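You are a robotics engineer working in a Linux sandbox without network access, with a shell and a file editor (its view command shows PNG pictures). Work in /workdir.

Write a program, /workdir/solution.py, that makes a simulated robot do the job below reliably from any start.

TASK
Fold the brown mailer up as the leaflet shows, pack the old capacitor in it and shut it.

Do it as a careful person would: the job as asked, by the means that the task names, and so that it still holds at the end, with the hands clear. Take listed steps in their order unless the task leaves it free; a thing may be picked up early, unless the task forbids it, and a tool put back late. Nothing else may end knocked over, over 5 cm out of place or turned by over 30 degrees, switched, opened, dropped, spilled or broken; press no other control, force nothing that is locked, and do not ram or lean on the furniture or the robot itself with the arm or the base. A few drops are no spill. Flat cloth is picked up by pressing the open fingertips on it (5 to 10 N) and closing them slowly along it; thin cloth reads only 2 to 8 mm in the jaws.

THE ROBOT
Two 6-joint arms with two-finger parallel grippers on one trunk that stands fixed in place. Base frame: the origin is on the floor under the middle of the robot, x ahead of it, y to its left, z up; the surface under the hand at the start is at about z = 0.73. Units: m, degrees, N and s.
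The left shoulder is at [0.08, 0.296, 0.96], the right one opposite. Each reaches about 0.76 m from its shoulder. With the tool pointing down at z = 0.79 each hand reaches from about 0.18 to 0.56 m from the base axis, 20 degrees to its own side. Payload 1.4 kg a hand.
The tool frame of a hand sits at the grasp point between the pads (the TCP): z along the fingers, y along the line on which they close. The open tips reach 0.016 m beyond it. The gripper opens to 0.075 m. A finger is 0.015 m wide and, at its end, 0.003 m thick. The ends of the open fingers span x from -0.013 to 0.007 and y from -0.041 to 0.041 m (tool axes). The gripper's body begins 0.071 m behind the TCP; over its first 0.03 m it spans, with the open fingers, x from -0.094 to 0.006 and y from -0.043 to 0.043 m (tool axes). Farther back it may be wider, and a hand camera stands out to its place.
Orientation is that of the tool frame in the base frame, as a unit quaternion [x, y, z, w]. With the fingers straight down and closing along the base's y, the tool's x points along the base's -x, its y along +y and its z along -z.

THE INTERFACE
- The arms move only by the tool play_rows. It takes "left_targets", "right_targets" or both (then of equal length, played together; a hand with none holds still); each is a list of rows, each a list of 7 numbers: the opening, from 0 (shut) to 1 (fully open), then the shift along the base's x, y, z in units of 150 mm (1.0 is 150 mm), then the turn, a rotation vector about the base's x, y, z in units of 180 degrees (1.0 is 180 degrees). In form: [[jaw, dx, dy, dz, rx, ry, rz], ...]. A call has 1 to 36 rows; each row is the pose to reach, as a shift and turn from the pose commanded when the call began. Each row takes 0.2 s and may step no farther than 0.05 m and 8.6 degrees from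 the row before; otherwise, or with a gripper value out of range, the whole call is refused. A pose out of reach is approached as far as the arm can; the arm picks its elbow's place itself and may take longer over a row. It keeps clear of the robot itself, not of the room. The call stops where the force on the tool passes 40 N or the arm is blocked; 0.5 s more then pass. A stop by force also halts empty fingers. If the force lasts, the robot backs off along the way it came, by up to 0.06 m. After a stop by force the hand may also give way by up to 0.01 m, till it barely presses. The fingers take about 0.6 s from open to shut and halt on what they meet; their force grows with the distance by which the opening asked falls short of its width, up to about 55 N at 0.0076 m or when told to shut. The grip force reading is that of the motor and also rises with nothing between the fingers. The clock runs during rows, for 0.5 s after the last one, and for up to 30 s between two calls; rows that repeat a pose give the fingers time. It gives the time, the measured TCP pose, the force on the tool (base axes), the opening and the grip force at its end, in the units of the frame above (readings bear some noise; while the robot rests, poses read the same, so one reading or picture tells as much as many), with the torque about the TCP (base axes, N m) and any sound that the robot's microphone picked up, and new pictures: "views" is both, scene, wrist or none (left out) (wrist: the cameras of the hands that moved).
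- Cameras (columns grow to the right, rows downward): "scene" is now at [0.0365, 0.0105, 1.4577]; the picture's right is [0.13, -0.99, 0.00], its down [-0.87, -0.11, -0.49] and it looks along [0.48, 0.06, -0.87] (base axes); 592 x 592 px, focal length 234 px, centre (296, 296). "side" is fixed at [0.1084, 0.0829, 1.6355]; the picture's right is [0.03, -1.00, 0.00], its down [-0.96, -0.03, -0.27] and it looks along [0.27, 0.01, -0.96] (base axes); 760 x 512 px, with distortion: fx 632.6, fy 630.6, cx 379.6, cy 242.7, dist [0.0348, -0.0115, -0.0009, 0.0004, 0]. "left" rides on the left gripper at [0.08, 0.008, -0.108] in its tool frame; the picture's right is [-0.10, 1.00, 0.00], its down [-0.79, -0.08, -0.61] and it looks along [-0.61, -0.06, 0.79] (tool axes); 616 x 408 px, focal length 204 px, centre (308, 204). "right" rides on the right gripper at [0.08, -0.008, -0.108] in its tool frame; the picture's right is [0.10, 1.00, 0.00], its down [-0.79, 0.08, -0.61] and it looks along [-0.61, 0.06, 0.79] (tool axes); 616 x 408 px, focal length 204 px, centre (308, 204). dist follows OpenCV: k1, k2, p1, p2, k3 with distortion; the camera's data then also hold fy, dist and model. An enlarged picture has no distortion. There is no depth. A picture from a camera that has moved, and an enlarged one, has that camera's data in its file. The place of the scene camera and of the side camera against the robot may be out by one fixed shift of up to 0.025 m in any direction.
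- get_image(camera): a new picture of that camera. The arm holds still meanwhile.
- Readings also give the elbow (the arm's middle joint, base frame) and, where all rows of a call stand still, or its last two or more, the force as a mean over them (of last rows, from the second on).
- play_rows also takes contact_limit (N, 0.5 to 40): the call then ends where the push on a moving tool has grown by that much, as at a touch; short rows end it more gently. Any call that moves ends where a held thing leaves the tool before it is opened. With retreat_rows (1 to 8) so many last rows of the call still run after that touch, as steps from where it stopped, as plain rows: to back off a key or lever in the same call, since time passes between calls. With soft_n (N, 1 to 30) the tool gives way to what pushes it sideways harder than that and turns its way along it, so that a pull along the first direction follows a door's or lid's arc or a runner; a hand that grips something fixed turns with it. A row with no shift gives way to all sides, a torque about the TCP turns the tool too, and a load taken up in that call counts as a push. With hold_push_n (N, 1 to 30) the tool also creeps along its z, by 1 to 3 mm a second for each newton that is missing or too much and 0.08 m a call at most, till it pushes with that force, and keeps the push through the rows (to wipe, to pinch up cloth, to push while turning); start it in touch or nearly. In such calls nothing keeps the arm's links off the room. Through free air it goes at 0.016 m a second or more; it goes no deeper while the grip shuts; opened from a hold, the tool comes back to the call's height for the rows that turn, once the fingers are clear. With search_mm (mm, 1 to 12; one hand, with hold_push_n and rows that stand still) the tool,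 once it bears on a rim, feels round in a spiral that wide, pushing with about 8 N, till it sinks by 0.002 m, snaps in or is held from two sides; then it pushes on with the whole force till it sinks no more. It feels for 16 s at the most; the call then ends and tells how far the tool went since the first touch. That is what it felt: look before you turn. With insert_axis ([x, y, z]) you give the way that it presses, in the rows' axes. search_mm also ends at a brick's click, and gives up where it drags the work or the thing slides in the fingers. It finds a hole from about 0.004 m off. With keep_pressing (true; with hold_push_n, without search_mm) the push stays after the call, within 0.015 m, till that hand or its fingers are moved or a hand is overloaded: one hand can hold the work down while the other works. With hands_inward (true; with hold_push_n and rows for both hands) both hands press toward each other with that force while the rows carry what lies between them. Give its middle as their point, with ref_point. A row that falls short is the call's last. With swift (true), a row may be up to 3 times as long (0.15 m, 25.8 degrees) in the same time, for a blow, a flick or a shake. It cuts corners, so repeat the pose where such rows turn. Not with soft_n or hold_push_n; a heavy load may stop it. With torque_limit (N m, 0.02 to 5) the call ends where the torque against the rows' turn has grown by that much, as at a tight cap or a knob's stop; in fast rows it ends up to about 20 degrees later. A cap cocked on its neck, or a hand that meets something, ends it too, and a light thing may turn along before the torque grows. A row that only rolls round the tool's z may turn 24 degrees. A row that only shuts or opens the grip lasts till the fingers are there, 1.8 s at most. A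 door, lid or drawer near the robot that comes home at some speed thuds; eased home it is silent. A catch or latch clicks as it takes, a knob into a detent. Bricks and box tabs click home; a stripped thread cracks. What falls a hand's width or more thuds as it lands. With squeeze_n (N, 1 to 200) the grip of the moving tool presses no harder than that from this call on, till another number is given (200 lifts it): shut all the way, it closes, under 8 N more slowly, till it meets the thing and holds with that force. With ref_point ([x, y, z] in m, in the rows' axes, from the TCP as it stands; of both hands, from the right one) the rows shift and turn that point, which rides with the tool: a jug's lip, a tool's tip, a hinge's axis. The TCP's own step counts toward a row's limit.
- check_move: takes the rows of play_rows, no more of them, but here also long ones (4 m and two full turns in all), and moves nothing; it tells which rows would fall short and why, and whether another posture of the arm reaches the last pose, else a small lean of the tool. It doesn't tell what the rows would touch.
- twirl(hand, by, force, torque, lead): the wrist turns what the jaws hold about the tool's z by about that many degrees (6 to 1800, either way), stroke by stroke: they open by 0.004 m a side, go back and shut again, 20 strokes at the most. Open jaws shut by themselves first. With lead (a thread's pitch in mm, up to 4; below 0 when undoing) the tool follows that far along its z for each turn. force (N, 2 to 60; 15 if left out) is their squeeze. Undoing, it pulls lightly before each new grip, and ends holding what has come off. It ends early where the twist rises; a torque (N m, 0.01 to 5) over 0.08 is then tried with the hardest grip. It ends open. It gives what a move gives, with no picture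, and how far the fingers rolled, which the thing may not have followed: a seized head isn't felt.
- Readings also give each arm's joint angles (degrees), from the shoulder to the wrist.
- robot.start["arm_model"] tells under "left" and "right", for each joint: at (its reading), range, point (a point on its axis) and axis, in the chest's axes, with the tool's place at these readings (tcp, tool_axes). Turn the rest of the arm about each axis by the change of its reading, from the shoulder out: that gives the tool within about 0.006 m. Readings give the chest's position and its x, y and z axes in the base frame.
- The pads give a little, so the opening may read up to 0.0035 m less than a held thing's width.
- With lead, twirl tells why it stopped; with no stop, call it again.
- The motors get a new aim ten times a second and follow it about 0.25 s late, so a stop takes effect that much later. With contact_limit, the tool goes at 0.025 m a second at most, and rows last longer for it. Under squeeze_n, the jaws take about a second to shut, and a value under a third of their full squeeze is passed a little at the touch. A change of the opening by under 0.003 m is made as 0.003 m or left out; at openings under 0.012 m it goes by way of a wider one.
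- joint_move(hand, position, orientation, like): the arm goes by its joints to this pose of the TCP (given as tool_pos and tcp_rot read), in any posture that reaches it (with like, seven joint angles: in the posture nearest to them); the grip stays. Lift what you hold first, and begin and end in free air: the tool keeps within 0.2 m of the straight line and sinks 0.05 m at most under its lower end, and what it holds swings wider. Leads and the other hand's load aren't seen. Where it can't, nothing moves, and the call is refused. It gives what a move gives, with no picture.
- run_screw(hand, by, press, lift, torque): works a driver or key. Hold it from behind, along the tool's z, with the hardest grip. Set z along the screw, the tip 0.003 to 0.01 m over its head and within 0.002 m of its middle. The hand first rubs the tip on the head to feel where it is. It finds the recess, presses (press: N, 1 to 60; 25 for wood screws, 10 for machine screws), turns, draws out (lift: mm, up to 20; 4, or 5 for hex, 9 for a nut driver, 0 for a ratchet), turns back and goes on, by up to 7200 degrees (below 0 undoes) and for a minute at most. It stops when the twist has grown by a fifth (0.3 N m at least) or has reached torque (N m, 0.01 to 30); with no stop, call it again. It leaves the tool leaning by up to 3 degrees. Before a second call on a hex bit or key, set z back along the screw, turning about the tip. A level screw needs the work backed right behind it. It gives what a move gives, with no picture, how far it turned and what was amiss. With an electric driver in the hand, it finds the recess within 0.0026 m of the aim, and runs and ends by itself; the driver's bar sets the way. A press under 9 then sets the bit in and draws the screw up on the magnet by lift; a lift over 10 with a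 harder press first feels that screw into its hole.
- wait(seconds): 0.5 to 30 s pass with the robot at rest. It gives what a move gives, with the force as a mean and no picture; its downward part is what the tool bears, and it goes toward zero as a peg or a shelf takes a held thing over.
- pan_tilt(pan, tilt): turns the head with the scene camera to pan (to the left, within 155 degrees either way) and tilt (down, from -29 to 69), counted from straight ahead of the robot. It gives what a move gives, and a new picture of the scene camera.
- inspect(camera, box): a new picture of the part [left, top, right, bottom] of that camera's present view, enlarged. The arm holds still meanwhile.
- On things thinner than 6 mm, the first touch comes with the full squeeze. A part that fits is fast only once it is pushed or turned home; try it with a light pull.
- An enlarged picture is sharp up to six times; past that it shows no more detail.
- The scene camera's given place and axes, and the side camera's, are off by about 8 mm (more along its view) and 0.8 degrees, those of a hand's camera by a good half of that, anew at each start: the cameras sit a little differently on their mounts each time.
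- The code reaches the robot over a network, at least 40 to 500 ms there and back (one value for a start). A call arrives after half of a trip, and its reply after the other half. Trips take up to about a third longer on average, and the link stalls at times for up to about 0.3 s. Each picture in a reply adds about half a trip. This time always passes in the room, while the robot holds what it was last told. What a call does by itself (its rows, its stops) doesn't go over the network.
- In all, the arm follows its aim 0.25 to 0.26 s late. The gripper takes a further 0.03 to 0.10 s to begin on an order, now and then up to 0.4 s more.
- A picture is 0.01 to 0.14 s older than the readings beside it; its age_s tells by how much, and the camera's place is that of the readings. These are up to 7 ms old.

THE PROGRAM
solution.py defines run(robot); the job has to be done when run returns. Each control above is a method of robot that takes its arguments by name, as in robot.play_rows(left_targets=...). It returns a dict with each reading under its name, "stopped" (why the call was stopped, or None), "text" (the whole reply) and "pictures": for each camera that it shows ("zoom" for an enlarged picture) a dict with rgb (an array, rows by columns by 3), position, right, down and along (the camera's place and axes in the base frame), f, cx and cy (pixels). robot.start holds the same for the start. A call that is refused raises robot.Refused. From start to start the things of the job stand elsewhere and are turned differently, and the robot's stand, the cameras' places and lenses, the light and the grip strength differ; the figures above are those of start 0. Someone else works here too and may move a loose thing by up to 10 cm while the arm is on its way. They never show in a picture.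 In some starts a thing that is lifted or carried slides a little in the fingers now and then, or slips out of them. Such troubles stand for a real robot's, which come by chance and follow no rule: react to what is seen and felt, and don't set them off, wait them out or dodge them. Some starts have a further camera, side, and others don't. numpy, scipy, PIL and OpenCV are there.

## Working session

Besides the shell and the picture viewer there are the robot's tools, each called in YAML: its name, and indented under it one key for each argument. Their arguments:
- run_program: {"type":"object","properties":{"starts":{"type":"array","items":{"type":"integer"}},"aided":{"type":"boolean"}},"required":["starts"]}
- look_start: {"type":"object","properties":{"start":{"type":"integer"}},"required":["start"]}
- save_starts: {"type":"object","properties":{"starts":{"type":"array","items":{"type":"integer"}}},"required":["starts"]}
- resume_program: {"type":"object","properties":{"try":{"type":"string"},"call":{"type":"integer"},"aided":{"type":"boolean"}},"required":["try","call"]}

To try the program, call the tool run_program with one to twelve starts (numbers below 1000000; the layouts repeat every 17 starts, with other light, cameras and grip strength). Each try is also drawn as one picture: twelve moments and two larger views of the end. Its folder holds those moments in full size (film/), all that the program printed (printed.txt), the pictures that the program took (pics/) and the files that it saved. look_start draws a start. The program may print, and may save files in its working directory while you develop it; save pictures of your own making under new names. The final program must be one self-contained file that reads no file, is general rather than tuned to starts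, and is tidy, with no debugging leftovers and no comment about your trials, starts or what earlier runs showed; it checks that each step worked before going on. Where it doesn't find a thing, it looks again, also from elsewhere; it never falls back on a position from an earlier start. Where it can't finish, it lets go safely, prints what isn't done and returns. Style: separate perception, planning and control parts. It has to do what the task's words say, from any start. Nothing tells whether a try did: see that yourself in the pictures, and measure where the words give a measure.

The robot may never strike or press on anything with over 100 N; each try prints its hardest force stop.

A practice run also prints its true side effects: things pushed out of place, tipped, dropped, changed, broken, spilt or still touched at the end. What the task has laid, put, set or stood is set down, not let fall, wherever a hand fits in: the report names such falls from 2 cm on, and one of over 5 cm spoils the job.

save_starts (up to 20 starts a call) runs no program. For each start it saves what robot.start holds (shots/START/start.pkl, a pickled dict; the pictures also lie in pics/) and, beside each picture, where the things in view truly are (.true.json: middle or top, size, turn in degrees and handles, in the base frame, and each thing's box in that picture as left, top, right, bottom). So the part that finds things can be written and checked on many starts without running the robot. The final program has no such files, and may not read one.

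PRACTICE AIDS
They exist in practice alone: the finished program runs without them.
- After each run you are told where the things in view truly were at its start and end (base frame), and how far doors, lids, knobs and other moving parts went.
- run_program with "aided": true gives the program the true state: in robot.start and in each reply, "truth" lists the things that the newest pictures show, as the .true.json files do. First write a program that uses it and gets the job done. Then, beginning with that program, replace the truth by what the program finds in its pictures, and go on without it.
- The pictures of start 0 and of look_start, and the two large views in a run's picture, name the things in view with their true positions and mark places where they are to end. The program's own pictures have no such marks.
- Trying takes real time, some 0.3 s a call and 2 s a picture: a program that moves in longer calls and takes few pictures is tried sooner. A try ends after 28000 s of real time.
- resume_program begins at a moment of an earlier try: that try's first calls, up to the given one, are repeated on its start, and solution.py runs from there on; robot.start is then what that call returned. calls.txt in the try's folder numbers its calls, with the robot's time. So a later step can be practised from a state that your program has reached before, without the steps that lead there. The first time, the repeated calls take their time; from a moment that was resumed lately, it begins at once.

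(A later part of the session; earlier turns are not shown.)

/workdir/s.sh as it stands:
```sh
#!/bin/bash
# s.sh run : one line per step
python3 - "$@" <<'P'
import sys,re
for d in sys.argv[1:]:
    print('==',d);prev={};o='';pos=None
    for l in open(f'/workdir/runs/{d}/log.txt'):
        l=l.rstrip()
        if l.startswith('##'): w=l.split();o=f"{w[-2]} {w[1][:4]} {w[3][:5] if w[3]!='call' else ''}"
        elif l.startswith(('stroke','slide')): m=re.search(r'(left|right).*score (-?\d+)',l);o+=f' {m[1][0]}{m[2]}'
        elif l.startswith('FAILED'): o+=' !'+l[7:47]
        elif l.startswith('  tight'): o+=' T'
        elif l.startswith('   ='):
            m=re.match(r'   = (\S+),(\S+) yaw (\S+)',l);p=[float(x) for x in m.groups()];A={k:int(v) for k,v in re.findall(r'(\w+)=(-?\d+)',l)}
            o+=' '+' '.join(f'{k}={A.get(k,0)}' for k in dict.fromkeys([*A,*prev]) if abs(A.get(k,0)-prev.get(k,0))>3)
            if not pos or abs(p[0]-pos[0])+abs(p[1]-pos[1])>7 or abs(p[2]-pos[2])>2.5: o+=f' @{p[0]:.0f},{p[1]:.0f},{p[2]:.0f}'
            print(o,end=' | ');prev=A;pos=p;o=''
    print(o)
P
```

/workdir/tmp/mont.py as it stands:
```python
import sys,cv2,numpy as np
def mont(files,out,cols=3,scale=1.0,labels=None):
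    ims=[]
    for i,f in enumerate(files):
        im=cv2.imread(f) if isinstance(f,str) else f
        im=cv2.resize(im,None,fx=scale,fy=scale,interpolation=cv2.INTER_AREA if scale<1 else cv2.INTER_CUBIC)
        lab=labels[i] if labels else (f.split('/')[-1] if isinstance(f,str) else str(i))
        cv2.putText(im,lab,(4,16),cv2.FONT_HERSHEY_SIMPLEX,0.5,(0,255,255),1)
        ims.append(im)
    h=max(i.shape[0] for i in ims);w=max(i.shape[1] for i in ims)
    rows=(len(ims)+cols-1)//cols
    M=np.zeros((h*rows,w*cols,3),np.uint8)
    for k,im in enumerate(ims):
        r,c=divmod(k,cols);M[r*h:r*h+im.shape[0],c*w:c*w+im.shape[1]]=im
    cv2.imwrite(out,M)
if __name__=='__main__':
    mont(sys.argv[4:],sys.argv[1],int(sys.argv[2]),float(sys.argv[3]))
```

```bash
cd /workdir; cat dev/dbg.py dev/truesense.py
```

```text
import pickle, time, traceback
np.set_printoptions(precision=1, suppress=True, linewidth=200)
NAMES = {'front': 'front wall', 'back': 'back wall', 'lid': 'lid', 'tuck': 'tuck flap'}
for s_, n_ in ((1, 'right'), (-1, 'left')):
    for a_, b_ in (('front ear', 'front ear'), ('back ear', 'back ear'), ('outer', 'outer wall'), ('top', 'wall top'), ('inner', 'inner wall'), ('wing', 'lid wing')): NAMES[a_, s_] = f'{n_} {b_}'
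SHORT = {k: ''.join(w[0] for w in n.split()) for k, n in NAMES.items()}
class DBG: log = None; T = {}; fresh = {}; shown = {}; calls = 0; data = []; states = {}; t0 = time.time(); step = ''; B = None; map = Frame(); kept = []
def debug(*a):
    DBG.log = DBG.log or open('log.txt', 'w'); print(*a, file=DBG.log, flush=True)
def fmt(v, n=0): return ','.join(f'{round(float(x), n) + 0:.{n}f}' for x in v)
_note = Bot.note
def note(s, r):
    DBG.calls += 1
    if 'truth' in r: T = {t['name'].replace('brown mailer', '').strip(): t for t in r['truth']}; DBG.T.update(T); DBG.fresh.update(T); DBG.latest = T
    return _note(s, r)
Bot.note = note
def true_frame(T):
    P = [(0, 0)] * ('' in T); Q = [T['']['centre'][:2]] if '' in T else []
    for n, p in (('front wall', (0, -54)), ('back wall', (0, 54)), ('right outer wall', (93.3, 0)), ('left outer wall', (-93.3, 0))):
        if n in T: P.append(p); Q.append(T[n]['pivot'][:2])
    if len(P) < 3: t = DBG.T['']; return Frame(vec(*(np.array(t['centre'][:2]) * 1000), TABLE), t['yaw'])
    P = np.array(P, float); Q = np.array(Q) * 1000; p, q = P - P.mean(0), Q - Q.mean(0)
    yaw = np.degrees(np.arctan2((p[:, 0] * q[:, 1] - p[:, 1] * q[:, 0]).sum(), (p * q).sum()))
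    if '' in T: yaw = T['']['yaw'] + np.clip(wrap(yaw - T['']['yaw']), -.5, .5)
    return Frame(vec(*(Q.mean(0) - Rz(yaw)[:2, :2] @ P.mean(0)), TABLE), yaw)
def true_can():
    t = DBG.T['old capacitor']; f = Frame(vec(*(np.array(t['centre'][:2]) * 1000), t['foot_top_z'][0] * 1000), t['yaw']); return Frame(f.out((-6, 0, 0)), f.yaw)
def debug_fix(B):
    if DBG.T: B.f = true_frame(DBG.T); BLANK_SPREAD[:] = .3, .3, .15
def debug_keep(view, camera, pic): DBG.kept = DBG.kept[-5:] + [dict(camera=camera, pos=view.pos, axes=view.axes, f=pic['f'], cx=pic['cx'], cy=pic['cy'], png=cv2.imencode('.png', pic['rgb'])[1])]
def changes():
    now = {k: DBG.T[n]['now'] for k, n in NAMES.items() if n in DBG.T}; o = ' '.join(f'{SHORT[k]}={a:.0f}' for k, a in now.items() if abs(a - DBG.shown.get(k, 0)) > 1.5)
    DBG.shown.update({k: a for k, a in now.items() if abs(a - DBG.shown.get(k, 0)) > 1.5}); return o
def show(B, tag, h=None):
    o = tag
    if h:
        a = B.A[h]; p = B.tip(h, a.key.at); o += f' p {fmt(p)} e {fmt(p - B.f.into(a.key.p))} F {fmt(B.f.R.T @ a.force(a.key.at))}' + (f' w {a.opening:.0f}' if a.opening > .6 else '')
    if DBG.T:
        o += ' | ' + changes(); t = DBG.T['']; d = B.f.into(np.array(t['centre']) * 1000); dy = wrap(t['yaw'] - B.f.yaw)
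        if norm(d[:2]) > 1.8 or abs(dy) > 1.5 or t['tilt'] > 1: o += f" box {fmt(d)} y{dy:.0f} t{t['tilt']}"
    debug(o + f" @{B.last['time_s']:.0f}")
def say(s, B, t):
    h = s.h; p = B.tip(h, s.at)
    debug(f'    {t}: w {B.A[h].opening:.1f} gf {B.last[h + "_grasp_force"]} lean {s.lean(B):.1f} d {(p - s.e) @ s.flap.n:.1f}/{s.d:.0f} z {p[2]:.1f}', changes())
def debug_check(B, P):
    out = {}
    for name in P.stages:
        q, m, C = loaded(B.A[P.hand].reach, P.keys(name), B.f); hold = P.far if name in ('open', 'turn', 'press', 'out') and hasattr(P, 'far') else P.hold
        table, body = room_gap(B.room, C); v = [m.min(), table.min(), body.min() - 30]
        if hold: _, mh, H = loaded(B.A[P.other].reach, [hold, lifted(hold, 40, UP)], B.f); v += [mh.min(), arms_gap(C, H[:1]).min() - 30]
        if min(v) < 3: out[name] = fmt(v)
    if out: debug('  tight', out)
def debug_step(B, what): DBG.step = what; DBG.before = dict(B.angles), (B.f.t, B.f.yaw); debug(f'## {what} call {DBG.calls} @{B.last["time_s"]:.0f}')
def plain(f): return f and (f.t, f.yaw)
def save_state(B):
    DBG.states[round(B.last['time_s'], 1)] = dict(errors={h: a.errors for h, a in B.A.items()}, head=B.head, room=B.room.__dict__, f=plain(B.f), can=plain(B.can), angles=dict(B.angles), packed=B.packed, phase=B.phase, scene=B.pics['scene'],
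        A={h: (a.qc, a.goal, a.slip, dict(a.key.__dict__), a.jaw, a.adrift) for h, a in B.A.items()}, T=dict(DBG.T))
    pickle.dump(dict(start=DBG.start, states=DBG.states), open('states.pkl', 'wb'))
_correct = Arm.correct
def correct(s, errors): s.errors = np.array(errors); _correct(s, errors)
Arm.correct = correct
def debug_bot(robot):
    if robot.start['time_s'] < 1: DBG.start = dict(robot.start); B = Bot(robot); B.phase = 0; return B
    now = robot.start; D = pickle.load(open(f"/workdir/runs/{open('/workdir/resume.txt').read().strip()}/states.pkl", 'rb')); S = D['states'][min(D['states'], key=lambda k: abs(k - now['time_s']))]
    robot.start = DBG.start = D['start']; B = Bot(robot); DBG.T.update(S['T']); B.call('wait', seconds=.5); B.pics['scene'] = S['scene']; B.head = S['head']; B.room.__dict__.update(S['room'])
    B.f = Frame(*S['f']); B.can = Frame(*S['can']); B.angles = S['angles']; B.packed = S['packed']; B.phase = S['phase']; B.stations = stations(B)
    for h, a in B.A.items():
        a.correct(S['errors'][h]); a.reach = Reach(a); a.qc, a.goal, a.slip, k, a.jaw, a.adrift = S['A'][h]; a.key = Key(); a.key.__dict__.update(k)
    return B
def debug_end(B):
    debug(traceback.format_exc()[-1500:] if __import__('sys').exc_info()[0] else 'end'); print(f"t {B.last['time_s']:.0f} real {time.time() - DBG.t0:.0f}", dict(B.tries).values(), ' '.join(f'{SHORT[k]}={a:.0f}' for k, a in B.angles.items()))
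def log_sense(B, prior):
    fresh = DBG.fresh; truth = dict(f=plain(true_frame(fresh)), tilt=DBG.T['']['tilt'], angles={k: DBG.T[n]['now'] for k, n in NAMES.items() if n in fresh}, can=plain(true_can())) if DBG.T else None
    with open('data.pkl', 'ab') as out:
        pickle.dump(dict(step=DBG.step, before=getattr(DBG, 'before', None), prior=prior, truth=truth, views=DBG.kept[-3:], time=B.last['time_s'], got=(plain(B.f), dict(B.angles)),
            hands={h: (a.now().p, a.now().R, a.opening, arm_balls(a)[0]) for h, a in B.A.items()}), out)
    save_state(B); debug(f'   = {fmt(B.f.t[:2])} yaw {B.f.yaw:.1f} can {fmt(B.can.t)} {B.can.yaw:.0f}', ' '.join(f'{SHORT[k]}={a:.0f}' for k, a in B.angles.items() if abs(a) > 2), f'call {DBG.calls}')
def sense(B):
    home(B, B.busy); home(B); DBG.fresh.clear(); B.call('wait', seconds=.5)
    prior = dict(f=plain(B.f), angles=dict(B.angles), loose=set(B.loose), can=plain(B.can), packed=B.packed)
    P = B.f.out(np.vstack([box_cloud(B.angles)[::9], box_cloud({**B.angles, **dict.fromkeys(B.loose, 20)})[::9]]))
    for camera in ('left', 'right', 'scene'): look(B, camera, P)
    T = DBG.fresh; B.f = true_frame(T); B.angles = {k: T[n]['now'] if n in T else B.angles[k] for k, n in NAMES.items()}
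    if 'back wall' not in T and 'lid' in T: p = B.f.into(np.array(T['lid']['pivot']) * 1000); B.angles['back'] = np.degrees(np.arctan2(p[2] - 1.5, p[1] - 54))
    B.can = true_can(); B.packed = norm(B.can.t - B.f.t) < 50 and B.can.t[2] < TABLE + 10; B.loose = set(); log_sense(B, prior)
def can_from_hand(B):
    B.call('wait', seconds=.5); look(B, 'right', B.can.out(CAN * (1.8, 3, 1)), 10); seen = true_can()
    with open('cans.pkl', 'ab') as out: pickle.dump(dict(view=DBG.kept[-1], prior=plain(B.can), truth=plain(seen)), out)
    return Frame(seen.t, B.can.yaw + wrap(2 * (seen.yaw - B.can.yaw)) / 2)
```

```bash
cd /workdir; cat dev/see.py dev/survey.py dev/calib.py dev/can.py
```

```text
def lookup(image, uv, outside=np.nan):
    flat = uv.reshape(-1, uv.shape[-2], 2).astype('f4')
    return cv2.remap(image, flat, None, cv2.INTER_LINEAR, borderMode=cv2.BORDER_CONSTANT, borderValue=(outside,) * 4).reshape(uv.shape[:-1] + image.shape[2:])
class View:
    """a picture and the place of its camera; `brown` is bright on card and about zero on all that is grey, white or black"""
    def __init__(s, pic, pos, axes):
        s.pos = pos; s.axes = axes; s.f = pic['f']; s.centre = vec(pic['cx'], pic['cy']) - .5
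        s.rgb = cv2.GaussianBlur(pic['rgb'].astype('f4'), (0, 0), .7); small = cv2.resize(s.rgb, None, fx=.125, fy=.125, interpolation=cv2.INTER_AREA).reshape(-1, 3)
        small = small[small[:, 1] > .6 * np.median(small[:, 1])]; s.cast = np.percentile(small[:, 0] / (small[:, 2] + 1), 15)
        s.brown = (s.rgb[..., 0] - s.cast * s.rgb[..., 2]) / np.percentile(small[:, 0], 60)
    def project(s, P):
        d = (P - s.pos) @ s.axes; return d[..., :2] / np.maximum(d[..., 2:], 1) * s.f + s.centre
    def scale(s, P): return s.f / np.maximum((P - s.pos) @ s.axes[:, 2], 1)
    def move(s, x, about):
        Q = expm(x[3:]); s.pos = about + Q @ (s.pos - about) + x[:3]; s.axes = Q @ s.axes
    def flow(s, P, n):
        """how fast a point's image moves along n as the point moves along each axis"""
        d = (P - s.pos) @ s.axes; z = np.maximum(d[..., 2:], 1)
        return np.concatenate([n, -(n * d[..., :2]).sum(-1, keepdims=True) / z], -1) @ s.axes.T * s.f / z
def rim_samples(outline, step):
    """points along an anticlockwise outline, with their tangents"""
    A = np.array(outline, float); P = []; T = []
    for a, b in zip(A, np.roll(A, -1, 0)):
        L = norm(b - a); n = int(round(L / step))
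        if L > 5: P += [a + (b - a) * (1 + (L - 2) * (k + .5) / n) / L for k in range(n)]; T += [(b - a) / L] * n
    return np.c_[P, np.zeros(len(P))], np.c_[T, np.zeros(len(P))]
def blank_map():
    """which panel lies where on the flat blank, in squares of 0.5 mm"""
    labels = np.full((1200, 1200), -1, 'i2')
    for i, panel in enumerate(PANELS.values()): cv2.fillPoly(labels, [np.round((np.array(panel[3]) + 300) * 16 - 4).astype('i4')], i, shift=3)
    return labels
BLANK = blank_map()
def panel_at(P):
    i = np.clip((P[..., :2] + 300) * 2, 0, 1199).astype(int); return BLANK[i[..., 1], i[..., 0]]
SLOTS = [[(sx * 87.2 + a, sy * 28.3 + b) for a, b in ((-2.3, -11.2), (-2.3, 11.2), (2.3, 11.2), (2.3, -11.2))] for sx in (1, -1) for sy in (1, -1)]
def blank_rim():
    P, T = [np.vstack(v) for v in zip(*[rim_samples(outline, 4) for outline in [v[3] for v in PANELS.values()] + SLOTS])]; N = cross(T, UP)
    free = (panel_at(P + 3 * N) < 0) & (panel_at(P + 6 * N) < 0) | (np.arange(len(P)) >= len(P) - 48)
    return P[free] + 3 * UP, T[free], N[free]
RIM = blank_rim()
def peak(g):
    """place and height of each row's maximum"""
    k = np.clip(g.argmax(1), 1, g.shape[1] - 2); i = np.arange(len(g)); a, m, c = g[i, k - 1], g[i, k], g[i, k + 1]
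    return k + np.clip((a - c) / np.minimum(a - 2 * m + c, -1e-6) / 2, -.5, .5), np.where(m >= np.maximum(a, c), m, 0)
def across_edge(view, P, T, N):
    """image points of edge samples and the outward normals there"""
    uv = view.project(P); t = view.project(P + T) - uv; n = t[..., ::-1] * (1, -1) / np.maximum(np.linalg.norm(t, axis=-1, keepdims=True), 1e-6)
    return uv, n * np.sign((n * (view.project(P + N) - uv)).sum(-1, keepdims=True))
def place_camera(view, frame, reaches=(45, 45, 30, 20, 12, 8, 5, 3, 3)):
    """move a view's camera till the rim of the flat blank matches; gives the share of the rim that does"""
    P, T, N = frame.out(RIM[0]), RIM[1] @ frame.R.T, RIM[2] @ frame.R.T
    for reach in reaches:
        uv, n = across_edge(view, P, T, N); way = np.arange(-reach - 1.5, reach + 1.6, .5); b = lookup(view.brown, uv[:, None] + way[:, None] * n[:, None])
        k, height = peak(np.nan_to_num(b[:, :-6] - b[:, 6:]) * np.exp(-(way[3:-3] / reach) ** 2 / 2)); off = k / 2 - reach
        seen = (height > .08) & (lookup(view.rgb[..., 0], (uv + (off[:, None] + 7) * n)[None])[0] > 45)
        g = -view.flow(P, n); J = np.c_[g, cross(P - view.pos, g)]; x = np.zeros(6); prior = (reach / 5 / vec(15, 15, 15, .08, .08, .08)) ** 2
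        for spread in (3, 2, 1.5, 1, 1, 1):
            w = seen / (1 + ((off - J @ x) / (spread * max(.5, reach / 8))) ** 2) ** 2; x = np.linalg.solve(J.T * w @ J + np.diag(prior), J.T * w @ off)
        view.move(x, view.pos)
    return (seen & (abs(off - J @ x) < 1.2)).mean()
class Grid:
    """level cells over the table"""
    def __init__(s, low, high, cell):
        s.low = vec(*low); s.cell = cell; s.x, s.y = np.meshgrid(*[np.arange(a, b, cell) for a, b in zip(low, high)], indexing='ij')
    def seen(s, view, image, z=TABLE): return lookup(image, view.project(np.stack([s.x, s.y, z + 0 * s.x], -1)), 0)
    def read(s, image, P):
        i = np.clip(np.round((P[..., :2] - s.low) / s.cell).astype(int), 0, np.array(image.shape) - 1); return image[i[..., 0], i[..., 1]]
    def size(s, mm): n = int(mm / s.cell) | 1; return np.ones((n, n), 'u1')
AREA = Grid((100, -650), (1000, 800), 4)
def find_blank(view):
    """rough place of the flat blank, and how well it matches (0 to 1)"""
    brown = AREA.seen(view, view.brown); card = np.clip(brown / np.percentile(brown, 98) * 2 - .4, 0, 1).astype('f4'); patch = Grid((-300, -300), (301, 301), AREA.cell); best = (-1,)
    card = cv2.copyMakeBorder(card, *[len(patch.x) // 2] * 4, cv2.BORDER_CONSTANT)
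    for yaw in range(-180, 180, 3):
        inside = (panel_at(np.stack([patch.x, patch.y, 0 * patch.x], -1) @ Rz(yaw)) >= 0).astype('f4'); ring = cv2.dilate(inside, patch.size(50)) - inside
        score = cv2.matchTemplate(card, inside / inside.sum() - ring / ring.sum(), cv2.TM_CCORR); i = np.unravel_index(score.argmax(), score.shape)
        best = max(best, (float(score[i]), AREA.x[i], AREA.y[i], yaw))
    return Frame(vec(*best[1:3], TABLE), best[3]), best[0]
def whiteness(view): return np.minimum(view.rgb[..., 0] / view.cast, view.rgb[..., 2])
def find_can(view, z=TABLE, near=None, reach=140):
    """the capacitor's can, by its bright top"""
    grid = Grid((130, -520), (700, 450), 2) if near is None else Grid(near[:2] - reach, near[:2] + reach, 2)
    white = grid.seen(view, whiteness(view), z + 31); ground = cv2.medianBlur(white.astype('u1'), 71).astype('f4'); best = (2.5, None)
    for share in (1.25, 1.45, 1.8, 2.4):
        mask = cv2.morphologyEx(((white > share * ground) & (white > 40)).astype('u1'), cv2.MORPH_CLOSE, grid.size(7)); mask = cv2.morphologyEx(mask, cv2.MORPH_OPEN, grid.size(7))
        for outline in cv2.findContours(mask, cv2.RETR_EXTERNAL, cv2.CHAIN_APPROX_NONE)[0]:
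            (j, i), size, turn = cv2.minAreaRect(outline); fill = cv2.contourArea(outline) / max(size[0] * size[1], 1); width, length = (np.sort(size) + 1) * grid.cell
            misfit = np.hypot(np.hypot((length - 83) / 7, (width - 45) / 5), (1 - fill) / .15)
            if misfit < best[0]: best = misfit, Frame(vec(*(grid.low + vec(i, j) * grid.cell), z), wrap(90 * (size[0] > size[1]) - turn))
    return best[1]
class Room:
    """the table's near and right edges, and what stands at the back of it"""
    def __init__(s, near=200., right=-280., taken=AREA.x > 590):
        s.near = near; s.right = right; s.free = cv2.distanceTransform((~(taken | (AREA.y < right - 140))).astype('u1'), cv2.DIST_L2, 5) * AREA.cell
    def gap(s, P): return AREA.read(s.free, P)
    def on_table(s, P): return np.minimum(P[..., 0] - s.near, P[..., 1] - s.right)
def survey_room(view, blank, can):
    colour = np.log(AREA.seen(view, view.rgb) + 10); cells = np.stack([AREA.x, AREA.y, 0 * AREA.x], -1)
    loose = (cv2.dilate((panel_at(blank.into(cells)) >= 0).astype('u1'), AREA.size(22)) > 0) | (np.linalg.norm(cells[..., :2] - can.t[:2], axis=-1) < 90)
    steps = [abs(np.roll(colour, 1, axis) - np.roll(colour, -1, axis)).max(-1) for axis in (0, 1)]
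    def edge(axis, lines, before, least, unseen):
        step = np.ma.median(np.ma.array(steps[axis], mask=loose | ~lines), 1 - axis).filled(0); places = (AREA.x[:, 0], AREA.y[0])[axis]
        return places[(step > least) & (places < before)].max(initial=unseen) - AREA.cell
    near = edge(0, abs(AREA.y - 50) < 280, blank.t[0] - 30, .12, 190); right = edge(1, abs(AREA.x - near - 200) < 170, -150, .06, -450)
    rough = ((np.hypot(*steps) > .16) & (AREA.x > near + 330) & (AREA.y > right + 25) & ~loose).astype('u1')
    _, blob, stats, _ = cv2.connectedComponentsWithStats(cv2.morphologyEx(rough, cv2.MORPH_CLOSE, AREA.size(30)))
    return Room(near, right, np.maximum.accumulate((blob > 0) & (stats[blob, cv2.CC_STAT_AREA] > 60), 0))
def look(B, camera, P, margin=25):
    """an enlarged picture of the points P"""
    arm = B.A.get(camera); lens = B.pics[camera]; pos, axes = arm.camera(arm.q) if arm else B.head; size = lens['rgb'].shape[1::-1]
    d = (P - pos) @ axes; uv = d[:, :2] / np.maximum(d[:, 2:], 20) * lens['f'] + (lens['cx'], lens['cy'])
    low = np.clip(uv.min(0) - margin, 0, np.subtract(size, 60)); box = np.r_[low, np.clip(uv.max(0) + margin, low + 60, size)]
    pic = B.call('inspect', camera=camera, box=box.astype(int).tolist())['pictures']['zoom']; q = arm and arm.joints_of(pic)
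    view = View(pic, *(arm.camera(q) if arm else B.head)); view.joints = q; debug_keep(view, camera, pic); return view
def look_at_table(B): return look(B, 'scene', np.array([(x, y, TABLE) for x in (150, 850) for y in (-520, 650)]), 0)
ERRORS = vec(.5, .4, .4, 2.5, 2, 2.5, 12, 6, 6, .5, .7, 4, 4, 4, .4, .4, .4)
def fit_arms(B, blank, views):
    """correct both arms so that their cameras are where the views, placed against the blank, were taken; gives the blank's true place"""
    upright = {h: B.A[h].drawn.ik(vec(400, 150 * SIDES[h], 800), DOWN, B.A[h].q)[0] for h in HANDS}
    def place(x): return Frame(blank.t + (*x[:2], 0), blank.yaw + x[2])
    def misfit(x):
        out = [x[:3] / BLANK_SPREAD]
        for (h, a), errors in zip(B.A.items(), x[3:].reshape(2, -1)):
            a.correct(errors); tip = (TIP - a.mount[0]) @ a.mount[1]; out += [errors / ERRORS, (a.K.fk(upright[h] + a.off)[0] - a.drawn.fk(upright[h])[0]) / 5]
            for view in views[h]:
                pos, axes = a.camera(view.joints)
                out += [(pos + axes @ tip - place(x).out(blank.into(view.pos + view.axes @ tip))) / .6, np.degrees(logm(axes @ (Rz(x[2]) @ view.axes).T)) / .2]
        return np.concatenate(out)
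    x = least_squares(misfit, np.zeros(37), loss='soft_l1', f_scale=2.5, x_scale=np.r_[BLANK_SPREAD, ERRORS, ERRORS], diff_step=None, max_nfev=25).x; left = misfit(x)
    debug('arms', f'rms {left.std():.2f} max {abs(left).max():.1f}', x[:3].round(1), x[3:].reshape(2, -1)[:, :9].round(1).tolist())
    for a in B.A.values(): a.reach = Reach(a); a.resync(); a.adrift = True
    need(left.std() < 2, 'the hand cameras do not agree on the mailer'); return place(x)
BLANK_SPREAD = vec(25, 25, 2)
def spot_things(B):
    """find the flat blank, the capacitor and the free part of the table with the head's camera"""
    for pan, tilt in ((5, 60), (15, 54), (-8, 56)):
        B.head = camera_of(B.call('pan_tilt', pan=pan, tilt=tilt)['pictures']['scene']); table = look_at_table(B); B.f, match = find_blank(table)
        if match < .5: continue
        debug_fix(B); view = look(B, 'scene', B.f.out(RIM[0]), 15)
        if place_camera(view, B.f) < .5: continue
        table.pos, table.axes = B.head = view.pos, view.axes; B.can = find_can(table)
        if B.can: B.room = survey_room(table, B.f, B.can); return table
    raise Failed('the flat mailer or the capacitor is not to be seen')
def calibrate(B):
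    """learn where the hands truly are, from their cameras' pictures of the flat blank"""
    for h in HANDS: B.jm(h, ASIDE[h].p, ASIDE[h].R)
    table = spot_things(B); views = {h: [] for h in HANDS}
    for h in HANDS:
        for key in calibration_poses(B, h, 7):
            move(B, h, key); B.call('wait', seconds=.5); view = look(B, h, B.f.out(RIM[0]), 30)
            if place_camera(view, B.f) > .5: views[h].append(view)
        move(B, h, ASIDE[h]); debug(h, len(views[h]), 'views'); need(len(views[h]) >= 4, f'the {h} camera does not see the mailer')
    again = look(B, 'scene', B.f.out(RIM[0]), 15); need(place_camera(again, B.f) > .5 and norm((B.f.t - again.pos) @ again.axes - (B.f.t - table.pos) @ table.axes) < 4, 'the mailer was moved')
    blank = fit_arms(B, B.f, views); table.pos, table.axes = B.head = blank.out(B.f.into(table.pos)), Rz(blank.yaw - B.f.yaw) @ table.axes
    B.can = Frame(blank.out(B.f.into(B.can.t)), B.can.yaw + blank.yaw - B.f.yaw); B.f = blank; B.room = survey_room(table, B.f, B.can); B.stations = stations(B)
    debug('room', B.room.near, B.room.right, [(f.t[:2].round().tolist(), f.yaw) for f in B.stations])
def can_key(can, tilt, w, up=0., force=0.):
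    """the jaws across the capacitor; tilt is (lean, beta, flip)"""
    R = grip(90, *tilt); low = (finger_ends(w or 52) @ R.T)[:, 2].min()
    return can.key(Key(vec(0, 0, max(20, 4 - low) + up), R, w, force * UP, (0, 0, 0), ZERO))
def finger_ends(w): return np.array([(x, side * w / 2, 16) for x in (6, -7) for side in (1, -1)])
def can_tilts(leans=(0,)): return list(product(leans, range(-40, 41, 10), (1, -1)))
def awkwardness(tilt): return abs(tilt[0]) / 3 + abs(tilt[1]) / 15
def picking(B, tilt):
    raised = box_cloud(B.angles); raised = B.f.out(raised[raised[:, 2] > 6]); keys = [can_key(B.can, tilt, 70, up, force) for up, force in ((0, 0), (60, 3))]
    return min(rate(B, 'right', keys, Frame(), raised if len(raised) else None), 10) - awkwardness(tilt)
def pick_up(B, tilt):
    """grip the capacitor, having looked at it again from just above"""
    h = 'right'; a = B.A[h]; make_way(B, h, [can_key(B.can, tilt, OPEN, 60)]); move(B, h, can_key(B.can, tilt, OPEN, 60))
    seen = can_from_hand(B); need(seen and norm(seen.t - B.can.t) < 12, 'the capacitor is not where it was'); turn = wrap(2 * (seen.yaw - B.can.yaw)) / 2
    need(abs(turn) < 12, 'the capacitor has been turned'); B.can = can = Frame(seen.t, B.can.yaw + turn); w = OPEN if tilt[0] == 0 else 68
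    reach(B, h, can_key(can, tilt, w, 25)); B.settle(h); reach(B, h, can_key(can, tilt, w), step=10); reach(B, h, can_key(can, tilt, 0), squeeze_n=30); shut_jaws(B, h, 58)
    need(44 < a.opening < 58, 'the jaws missed the capacitor'); key = can_key(can, tilt, 0)
    B.held = (can.out(CAN[::2]) - key.p) @ key.R; B.picked = can, tilt; B.can = None; return can
def reach(B, h, *keys, step=25, **kw): return B.send({h: B.A[h].commands(fill(B.A[h].key, keys, step))}, **kw)
def still_held(B):
    if B.A['right'].opening < 44: B.held = None; raise Failed('the capacitor slipped out of the jaws')
def parking(B, swept, hands):
    """(score, tilt, place) for moving the capacitor clear of the points swept by the mailer and of the right hand's keys; no tilt if it may stay"""
    tree = cKDTree(swept[:, :2]); p, R = poses(hands, Frame()); w = np.array([k.w for k in hands])[:, None]
    def room(can):
        P = can.out(CAN); gap = min(tree.query(P[:, :2])[0].min() - 18, B.room.gap(P).min() - 15, B.room.on_table(P).min() - 4, B.room.on_table(can.t) - 32)
        return gap if gap < -10 else min(gap, hand_gap((P - p[:, None]) @ R, w).min() - 12)
    def handy(can, tilts): return max((min(rate(B, 'right', [can_key(can, t, 70, up, 3) for up in (0, 60)], Frame()), 10) - awkwardness(t), t) for t in tilts)
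    if room(B.can) > 0 and handy(B.can, can_tilts())[0] > 4: return 10, None, B.can
    places = [Frame(vec(x, y, TABLE), yaw) for x in np.arange(max(230, B.room.near + 34), 620, 15) for y in np.arange(B.room.right + 34, -120, 15) for yaw in range(0, 180, 30)]
    places = sorted(((min(room(f), 20) / 2 - norm(f.t - B.can.t) / 60 - max(0, np.hypot(f.t[0] - 60, f.t[1] + 300) - 450) / 20, f) for f in places), key=lambda o: -o[0])[:25]
    picks = sorted(((picking(B, t), t) for t in can_tilts((0, -9, 9, -17, 17))), reverse=True)[:8]; best = (-99, None, None)
    for (worth, f), (pick, tilt), half in product(places, picks, (0, 180)):
        if worth + min(pick, 6) <= best[0]: continue
        place = Frame(f.t, f.yaw + half); score = worth + min(pick, handy(place, [(0,) + tilt[1:]])[0], 6) - abs(wrap(place.yaw - B.can.yaw)) / 100
        if score > best[0]: best = score, tilt, place
    return best
def carry(B, key): move(B, 'right', key); still_held(B); B.settle('right')
def set_down(B, can, tilt):
    """lower the held capacitor onto the table, from just above its place"""
    reach(B, 'right', can_key(can, tilt, 0, 6, 3), *[can_key(can, tilt, 0, -2, -1)] * 2, step=10); B.held = None; B.can = can
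    reach(B, 'right', *[can_key(can, tilt, OPEN)] * 3, can_key(can, tilt, OPEN, 60))
def park(B, tilt, place):
    debug('park', tilt, place.t[:2], place.yaw); can = pick_up(B, tilt); level = (0,) + tilt[1:]
    reach(B, 'right', can_key(can, tilt, 0, 22, 3)); carry(B, can_key(place, level, 0, 22, 3)); set_down(B, place, level)
def pack(B):
    h = 'right'; cloud = B.f.out(box_cloud(B.angles)); lean = Rx(11)
    def inside(turn, tilt, w, up, force=0):
        return B.f.key(Key(vec(0, 1, 28) + up * (lean @ UP), lean @ grip(turn + 90, 0, *tilt[1:]), w, force * UP, (0, 0, 0), ZERO))
    def worth(o):
        turn, tilt = o; keys = [inside(turn, tilt, 59, up) for up in (0, 70)]; placing = min(rate(B, h, keys, Frame()), rate(B, h, keys, Frame(), cloud) + 38)
        return min(picking(B, tilt), placing - awkwardness(tilt)) - abs(wrap(B.f.yaw + turn - B.can.yaw)) / 100
    turn, tilt = max(product((0, 180), can_tilts((0, -9, 9))), key=worth); debug('pack', turn, tilt, round(worth((turn, tilt)))); need(worth((turn, tilt)) > -6, 'the capacitor is out of reach')
    can = pick_up(B, tilt); reach(B, h, can_key(can, tilt, 0, 40, 3)); near = inside(turn, tilt, 0, 72, 3); near.p = near.p + B.f.R @ vec(70, -45, 0)
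    carry(B, near); reach(B, h, inside(turn, tilt, 0, 66, 3), step=15); B.settle(h); still_held(B); show(B, 'over', h)
    reach(B, h, *[inside(turn, tilt, 0, up, force) for up, force in ((12, 3), (2, 2), (-1, -1))], step=10); show(B, 'down', h)
    need(B.tip(h, (0, 0, 0))[2] < 40, 'the capacitor does not go into the mailer'); B.held = None
    reach(B, h, *[inside(turn, tilt, 59, 0)] * 3, inside(turn, tilt, 59, 75), step=15); B.can = Frame(B.f.out((0, 0, 3)), B.f.yaw); B.packed = True
def put_back(B):
    """return a capacitor that is still held to where it was picked up"""
    can, tilt = B.picked; key = B.A['right'].now()
    reach(B, 'right', Key(vec(*key.p[:2], max(key.p[2], TABLE + 95)), key.R, 0., 3 * UP, (0, 0, 0), ZERO), step=12); carry(B, can_key(can, tilt, 0, 22, 3)); set_down(B, can, tilt)
```

```bash
cd /workdir; ls runs | tail -20; ls runs/077_start24 runs/077_start24/film | head -50; ./s.sh 077_start24 077_start27 077_start32 077_start22; cat tmp/lib.py
```

```text
075_start4
075_start9
076_start0
076_start1
076_start12
076_start2
076_start4
076_start5
077_start20
077_start21
077_start22
077_start23
077_start24
077_start25
077_start26
077_start27
077_start28
077_start30
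077_start32
077_start34
runs/077_start24:
calls.txt
cans.pkl
data.pkl
film
film.png
log.txt
pics
printed.txt
solution.py
states.pkl

runs/077_start24/film:
00_0s.png
01_39s.png
02_78s.png
03_115s.png
04_172s.png
05_243s.png
06_346s.png
07_483s.png
08_671s.png
09_788s.png
10_924s.png
11_1048s.png
== 077_start24
  @364,199,-79 | 59 movi capac  | 78 curl flap l10 riw=18 | 91 curl flap l12 liw=25 | 104 curl flap l12 liw=48 | 117 slid maile l10  @327,112,-116 | 129 slid maile l9  @374,39,-153 | 141 rais front l-2 fw=26 | 154 rais front r-2 fw=53 | 167 rais front r2 fw=70 | 178 rais front r0 fw=90 rfe=-39 lfe=-39 @378,31,-150 | 192 curl flap r1 tf=30 | 205 rais back bw=88 rbe=-20 | 231 slid maile r9 lbe=-20 @415,5,-90 | 243 fold ears lbe=81 | 258 fold ears lfe=86 | 276 fold ears rbe=80 | 293 fold ears rfe=86 | 311 rais sides row=48 | 331 roll sides T rbe=89 row=89 rwt=90 riw=89 | 367 rais sides low=47 liw=39 | 387 roll sides T lfe=90 lbe=90 low=90 lwt=81 liw=98 | 417 pack capac  | 439 fold wings tf=22 llw=20 @404,-6,-87 | 458 fold wings tf=17 | 476 fold wings  | 494 fold wings  | 512 fold wings  | 
== 077_start27
  @465,164,-117 | 59 movi capac  | 78 curl flap l10 riw=25 | 91 curl flap l7 liw=25 | 104 curl flap l10 riw=58 | 117 slid maile r10  @443,45,-151 | 130 rais front r1 fw=26 | 143 rais front r0 fw=54 | 156 rais front r8 fw=72 | 167 rais front r2 fw=90 rfe=-36 lfe=-36 | 184 curl flap r0 tf=31 | 197 rais back bw=89 rbe=-25 | 222 slid maile r9 lbe=-25 @415,9,-89 | 233 fold ears lbe=81 | 250 fold ears lfe=86 | 267 fold ears rbe=83 riw=54 | 284 fold ears rfe=87 riw=48 | 300 rais sides row=48 riw=42 | 319 roll sides T rbe=89 row=89 rwt=88 riw=91 | 353 rais sides low=48 | 372 roll sides T lfe=90 lbe=89 low=89 lwt=89 liw=90 | 404 pack capac  | 425 fold wings llw=86 | 443 fold wings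 l=6 tf=23 rlw=19 @409,11,-102 | 461 fold wings rlw=97 @445,-9,-86 | 483 fold tuck l=26 tf=31 @452,-20,-86 | 501 fold tuck  | 519 fold tuck  | 537 fold tuck  | 
== 077_start32
  @375,99,-66 | 59 movi capac  | 77 curl flap r7 riw=28 | 90 curl flap r6 riw=58 | 103 slid maile r9  @390,7,-91 | 116 curl flap l11 liw=27 | 129 slid maile r7  @396,37,-152 | 140 rais front r-1 fw=27 | 153 rais front r1 fw=55 | 166 rais front r5 fw=72 | 177 rais front r3 fw=90 rfe=-38 lfe=-38 | 196 curl flap r2 tf=33 | 209 rais back bw=90 rbe=-28 | 234 slid maile r4 bw=83 @418,-1,-90 | 246 fold ears lbe=88 | 263 fold ears lfe=87 | 281 fold ears bw=78 rbe=84 riw=54 | 298 fold ears rfe=87 riw=49 | 314 sett walls T bw=90 | 331 rais sides row=48 riw=42 | 350 roll sides T rbe=89 row=89 rwt=88 riw=91 | 378 rais sides low=46 | 397 roll sides T !stopped in row 1 (left hand): the force  rwt=92 riw=87 lbe=-44 lwt=15 liw=78 @407,-9,-84 | 449 roll sides T low=89 lwt=86 liw=93 | 477 pack capac  | 499 fold wings bw=92 l=6 tf=25 llw=32 @407,-26,-90 | 517 fold wings lbe=-70 llw=90 | 535 fold wings rlw=95 @421,-35,-82 | 556 fold tuck l=53 tf=30 @433,-17,-99 | 574 shut lid tf=23 @449,-24,-97 | 595 shut lid tf=32 @485,-7,-106 | 615 shut lid T tf=24 @433,18,-97 | 637 shut lid  @370,34,-76 | 
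== 077_start22
  @504,256,-103 | 59 movi capac  | 77 curl flap l10 riw=26 | 90 curl flap l10 riw=58 | 103 slid maile l8  @403,56,-90 | 115 curl flap l11 liw=26 | 128 slid maile r10  @448,55,-152 | 139 rais front r-1 fw=26 | 153 rais front r-0 fw=56 @460,33,-150 | 169 slid maile l10  @444,45,-150 | 180 rais front r8 fw=72 | 191 rais front r2 fw=86 rfe=-14 lfe=-14 @446,39,-149 | 210 rais front r1 fw=92 rfe=-38 lfe=-38 | 229 curl flap r1 tf=33 | 242 rais back bw=90 rbe=-29 | 267 slid maile l4 tf=55 rfe=-25 rbe=-23 lbe=-29 @415,16,-89 | 278 fold ears lbe=82 | 295 fold ears lfe=85 | 313 fold ears rbe=83 riw=53 | 329 fold ears rfe=87 riw=49 | 347 rais sides row=48 riw=41 | 366 roll sides T rbe=89 row=89 rwt=86 riw=93 | 399 rais sides low=47 | 418 roll sides T lfe=90 lbe=90 low=89 lwt=89 liw=90 | 450 pack capac  | 470 fold wings tf=44 llw=92 @457,-3,-95 | 491 fold wings !a hand fell short of its aim  | 503 fold wings rlw=23 @445,37,-97 | 520 fold wings rlw=88 | 537 fold tuck l=-12 tf=58 | 554 shut lid l=92 tf=87 @433,27,-97 | 
import sys,pickle,time,glob,os;sys.path.insert(0,'/workdir/tmp')
from mont import mont
def load(*names): exec(''.join(open(f'/workdir/dev/{n}.py').read() for n in names),sys.modules['__main__'].__dict__)
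```

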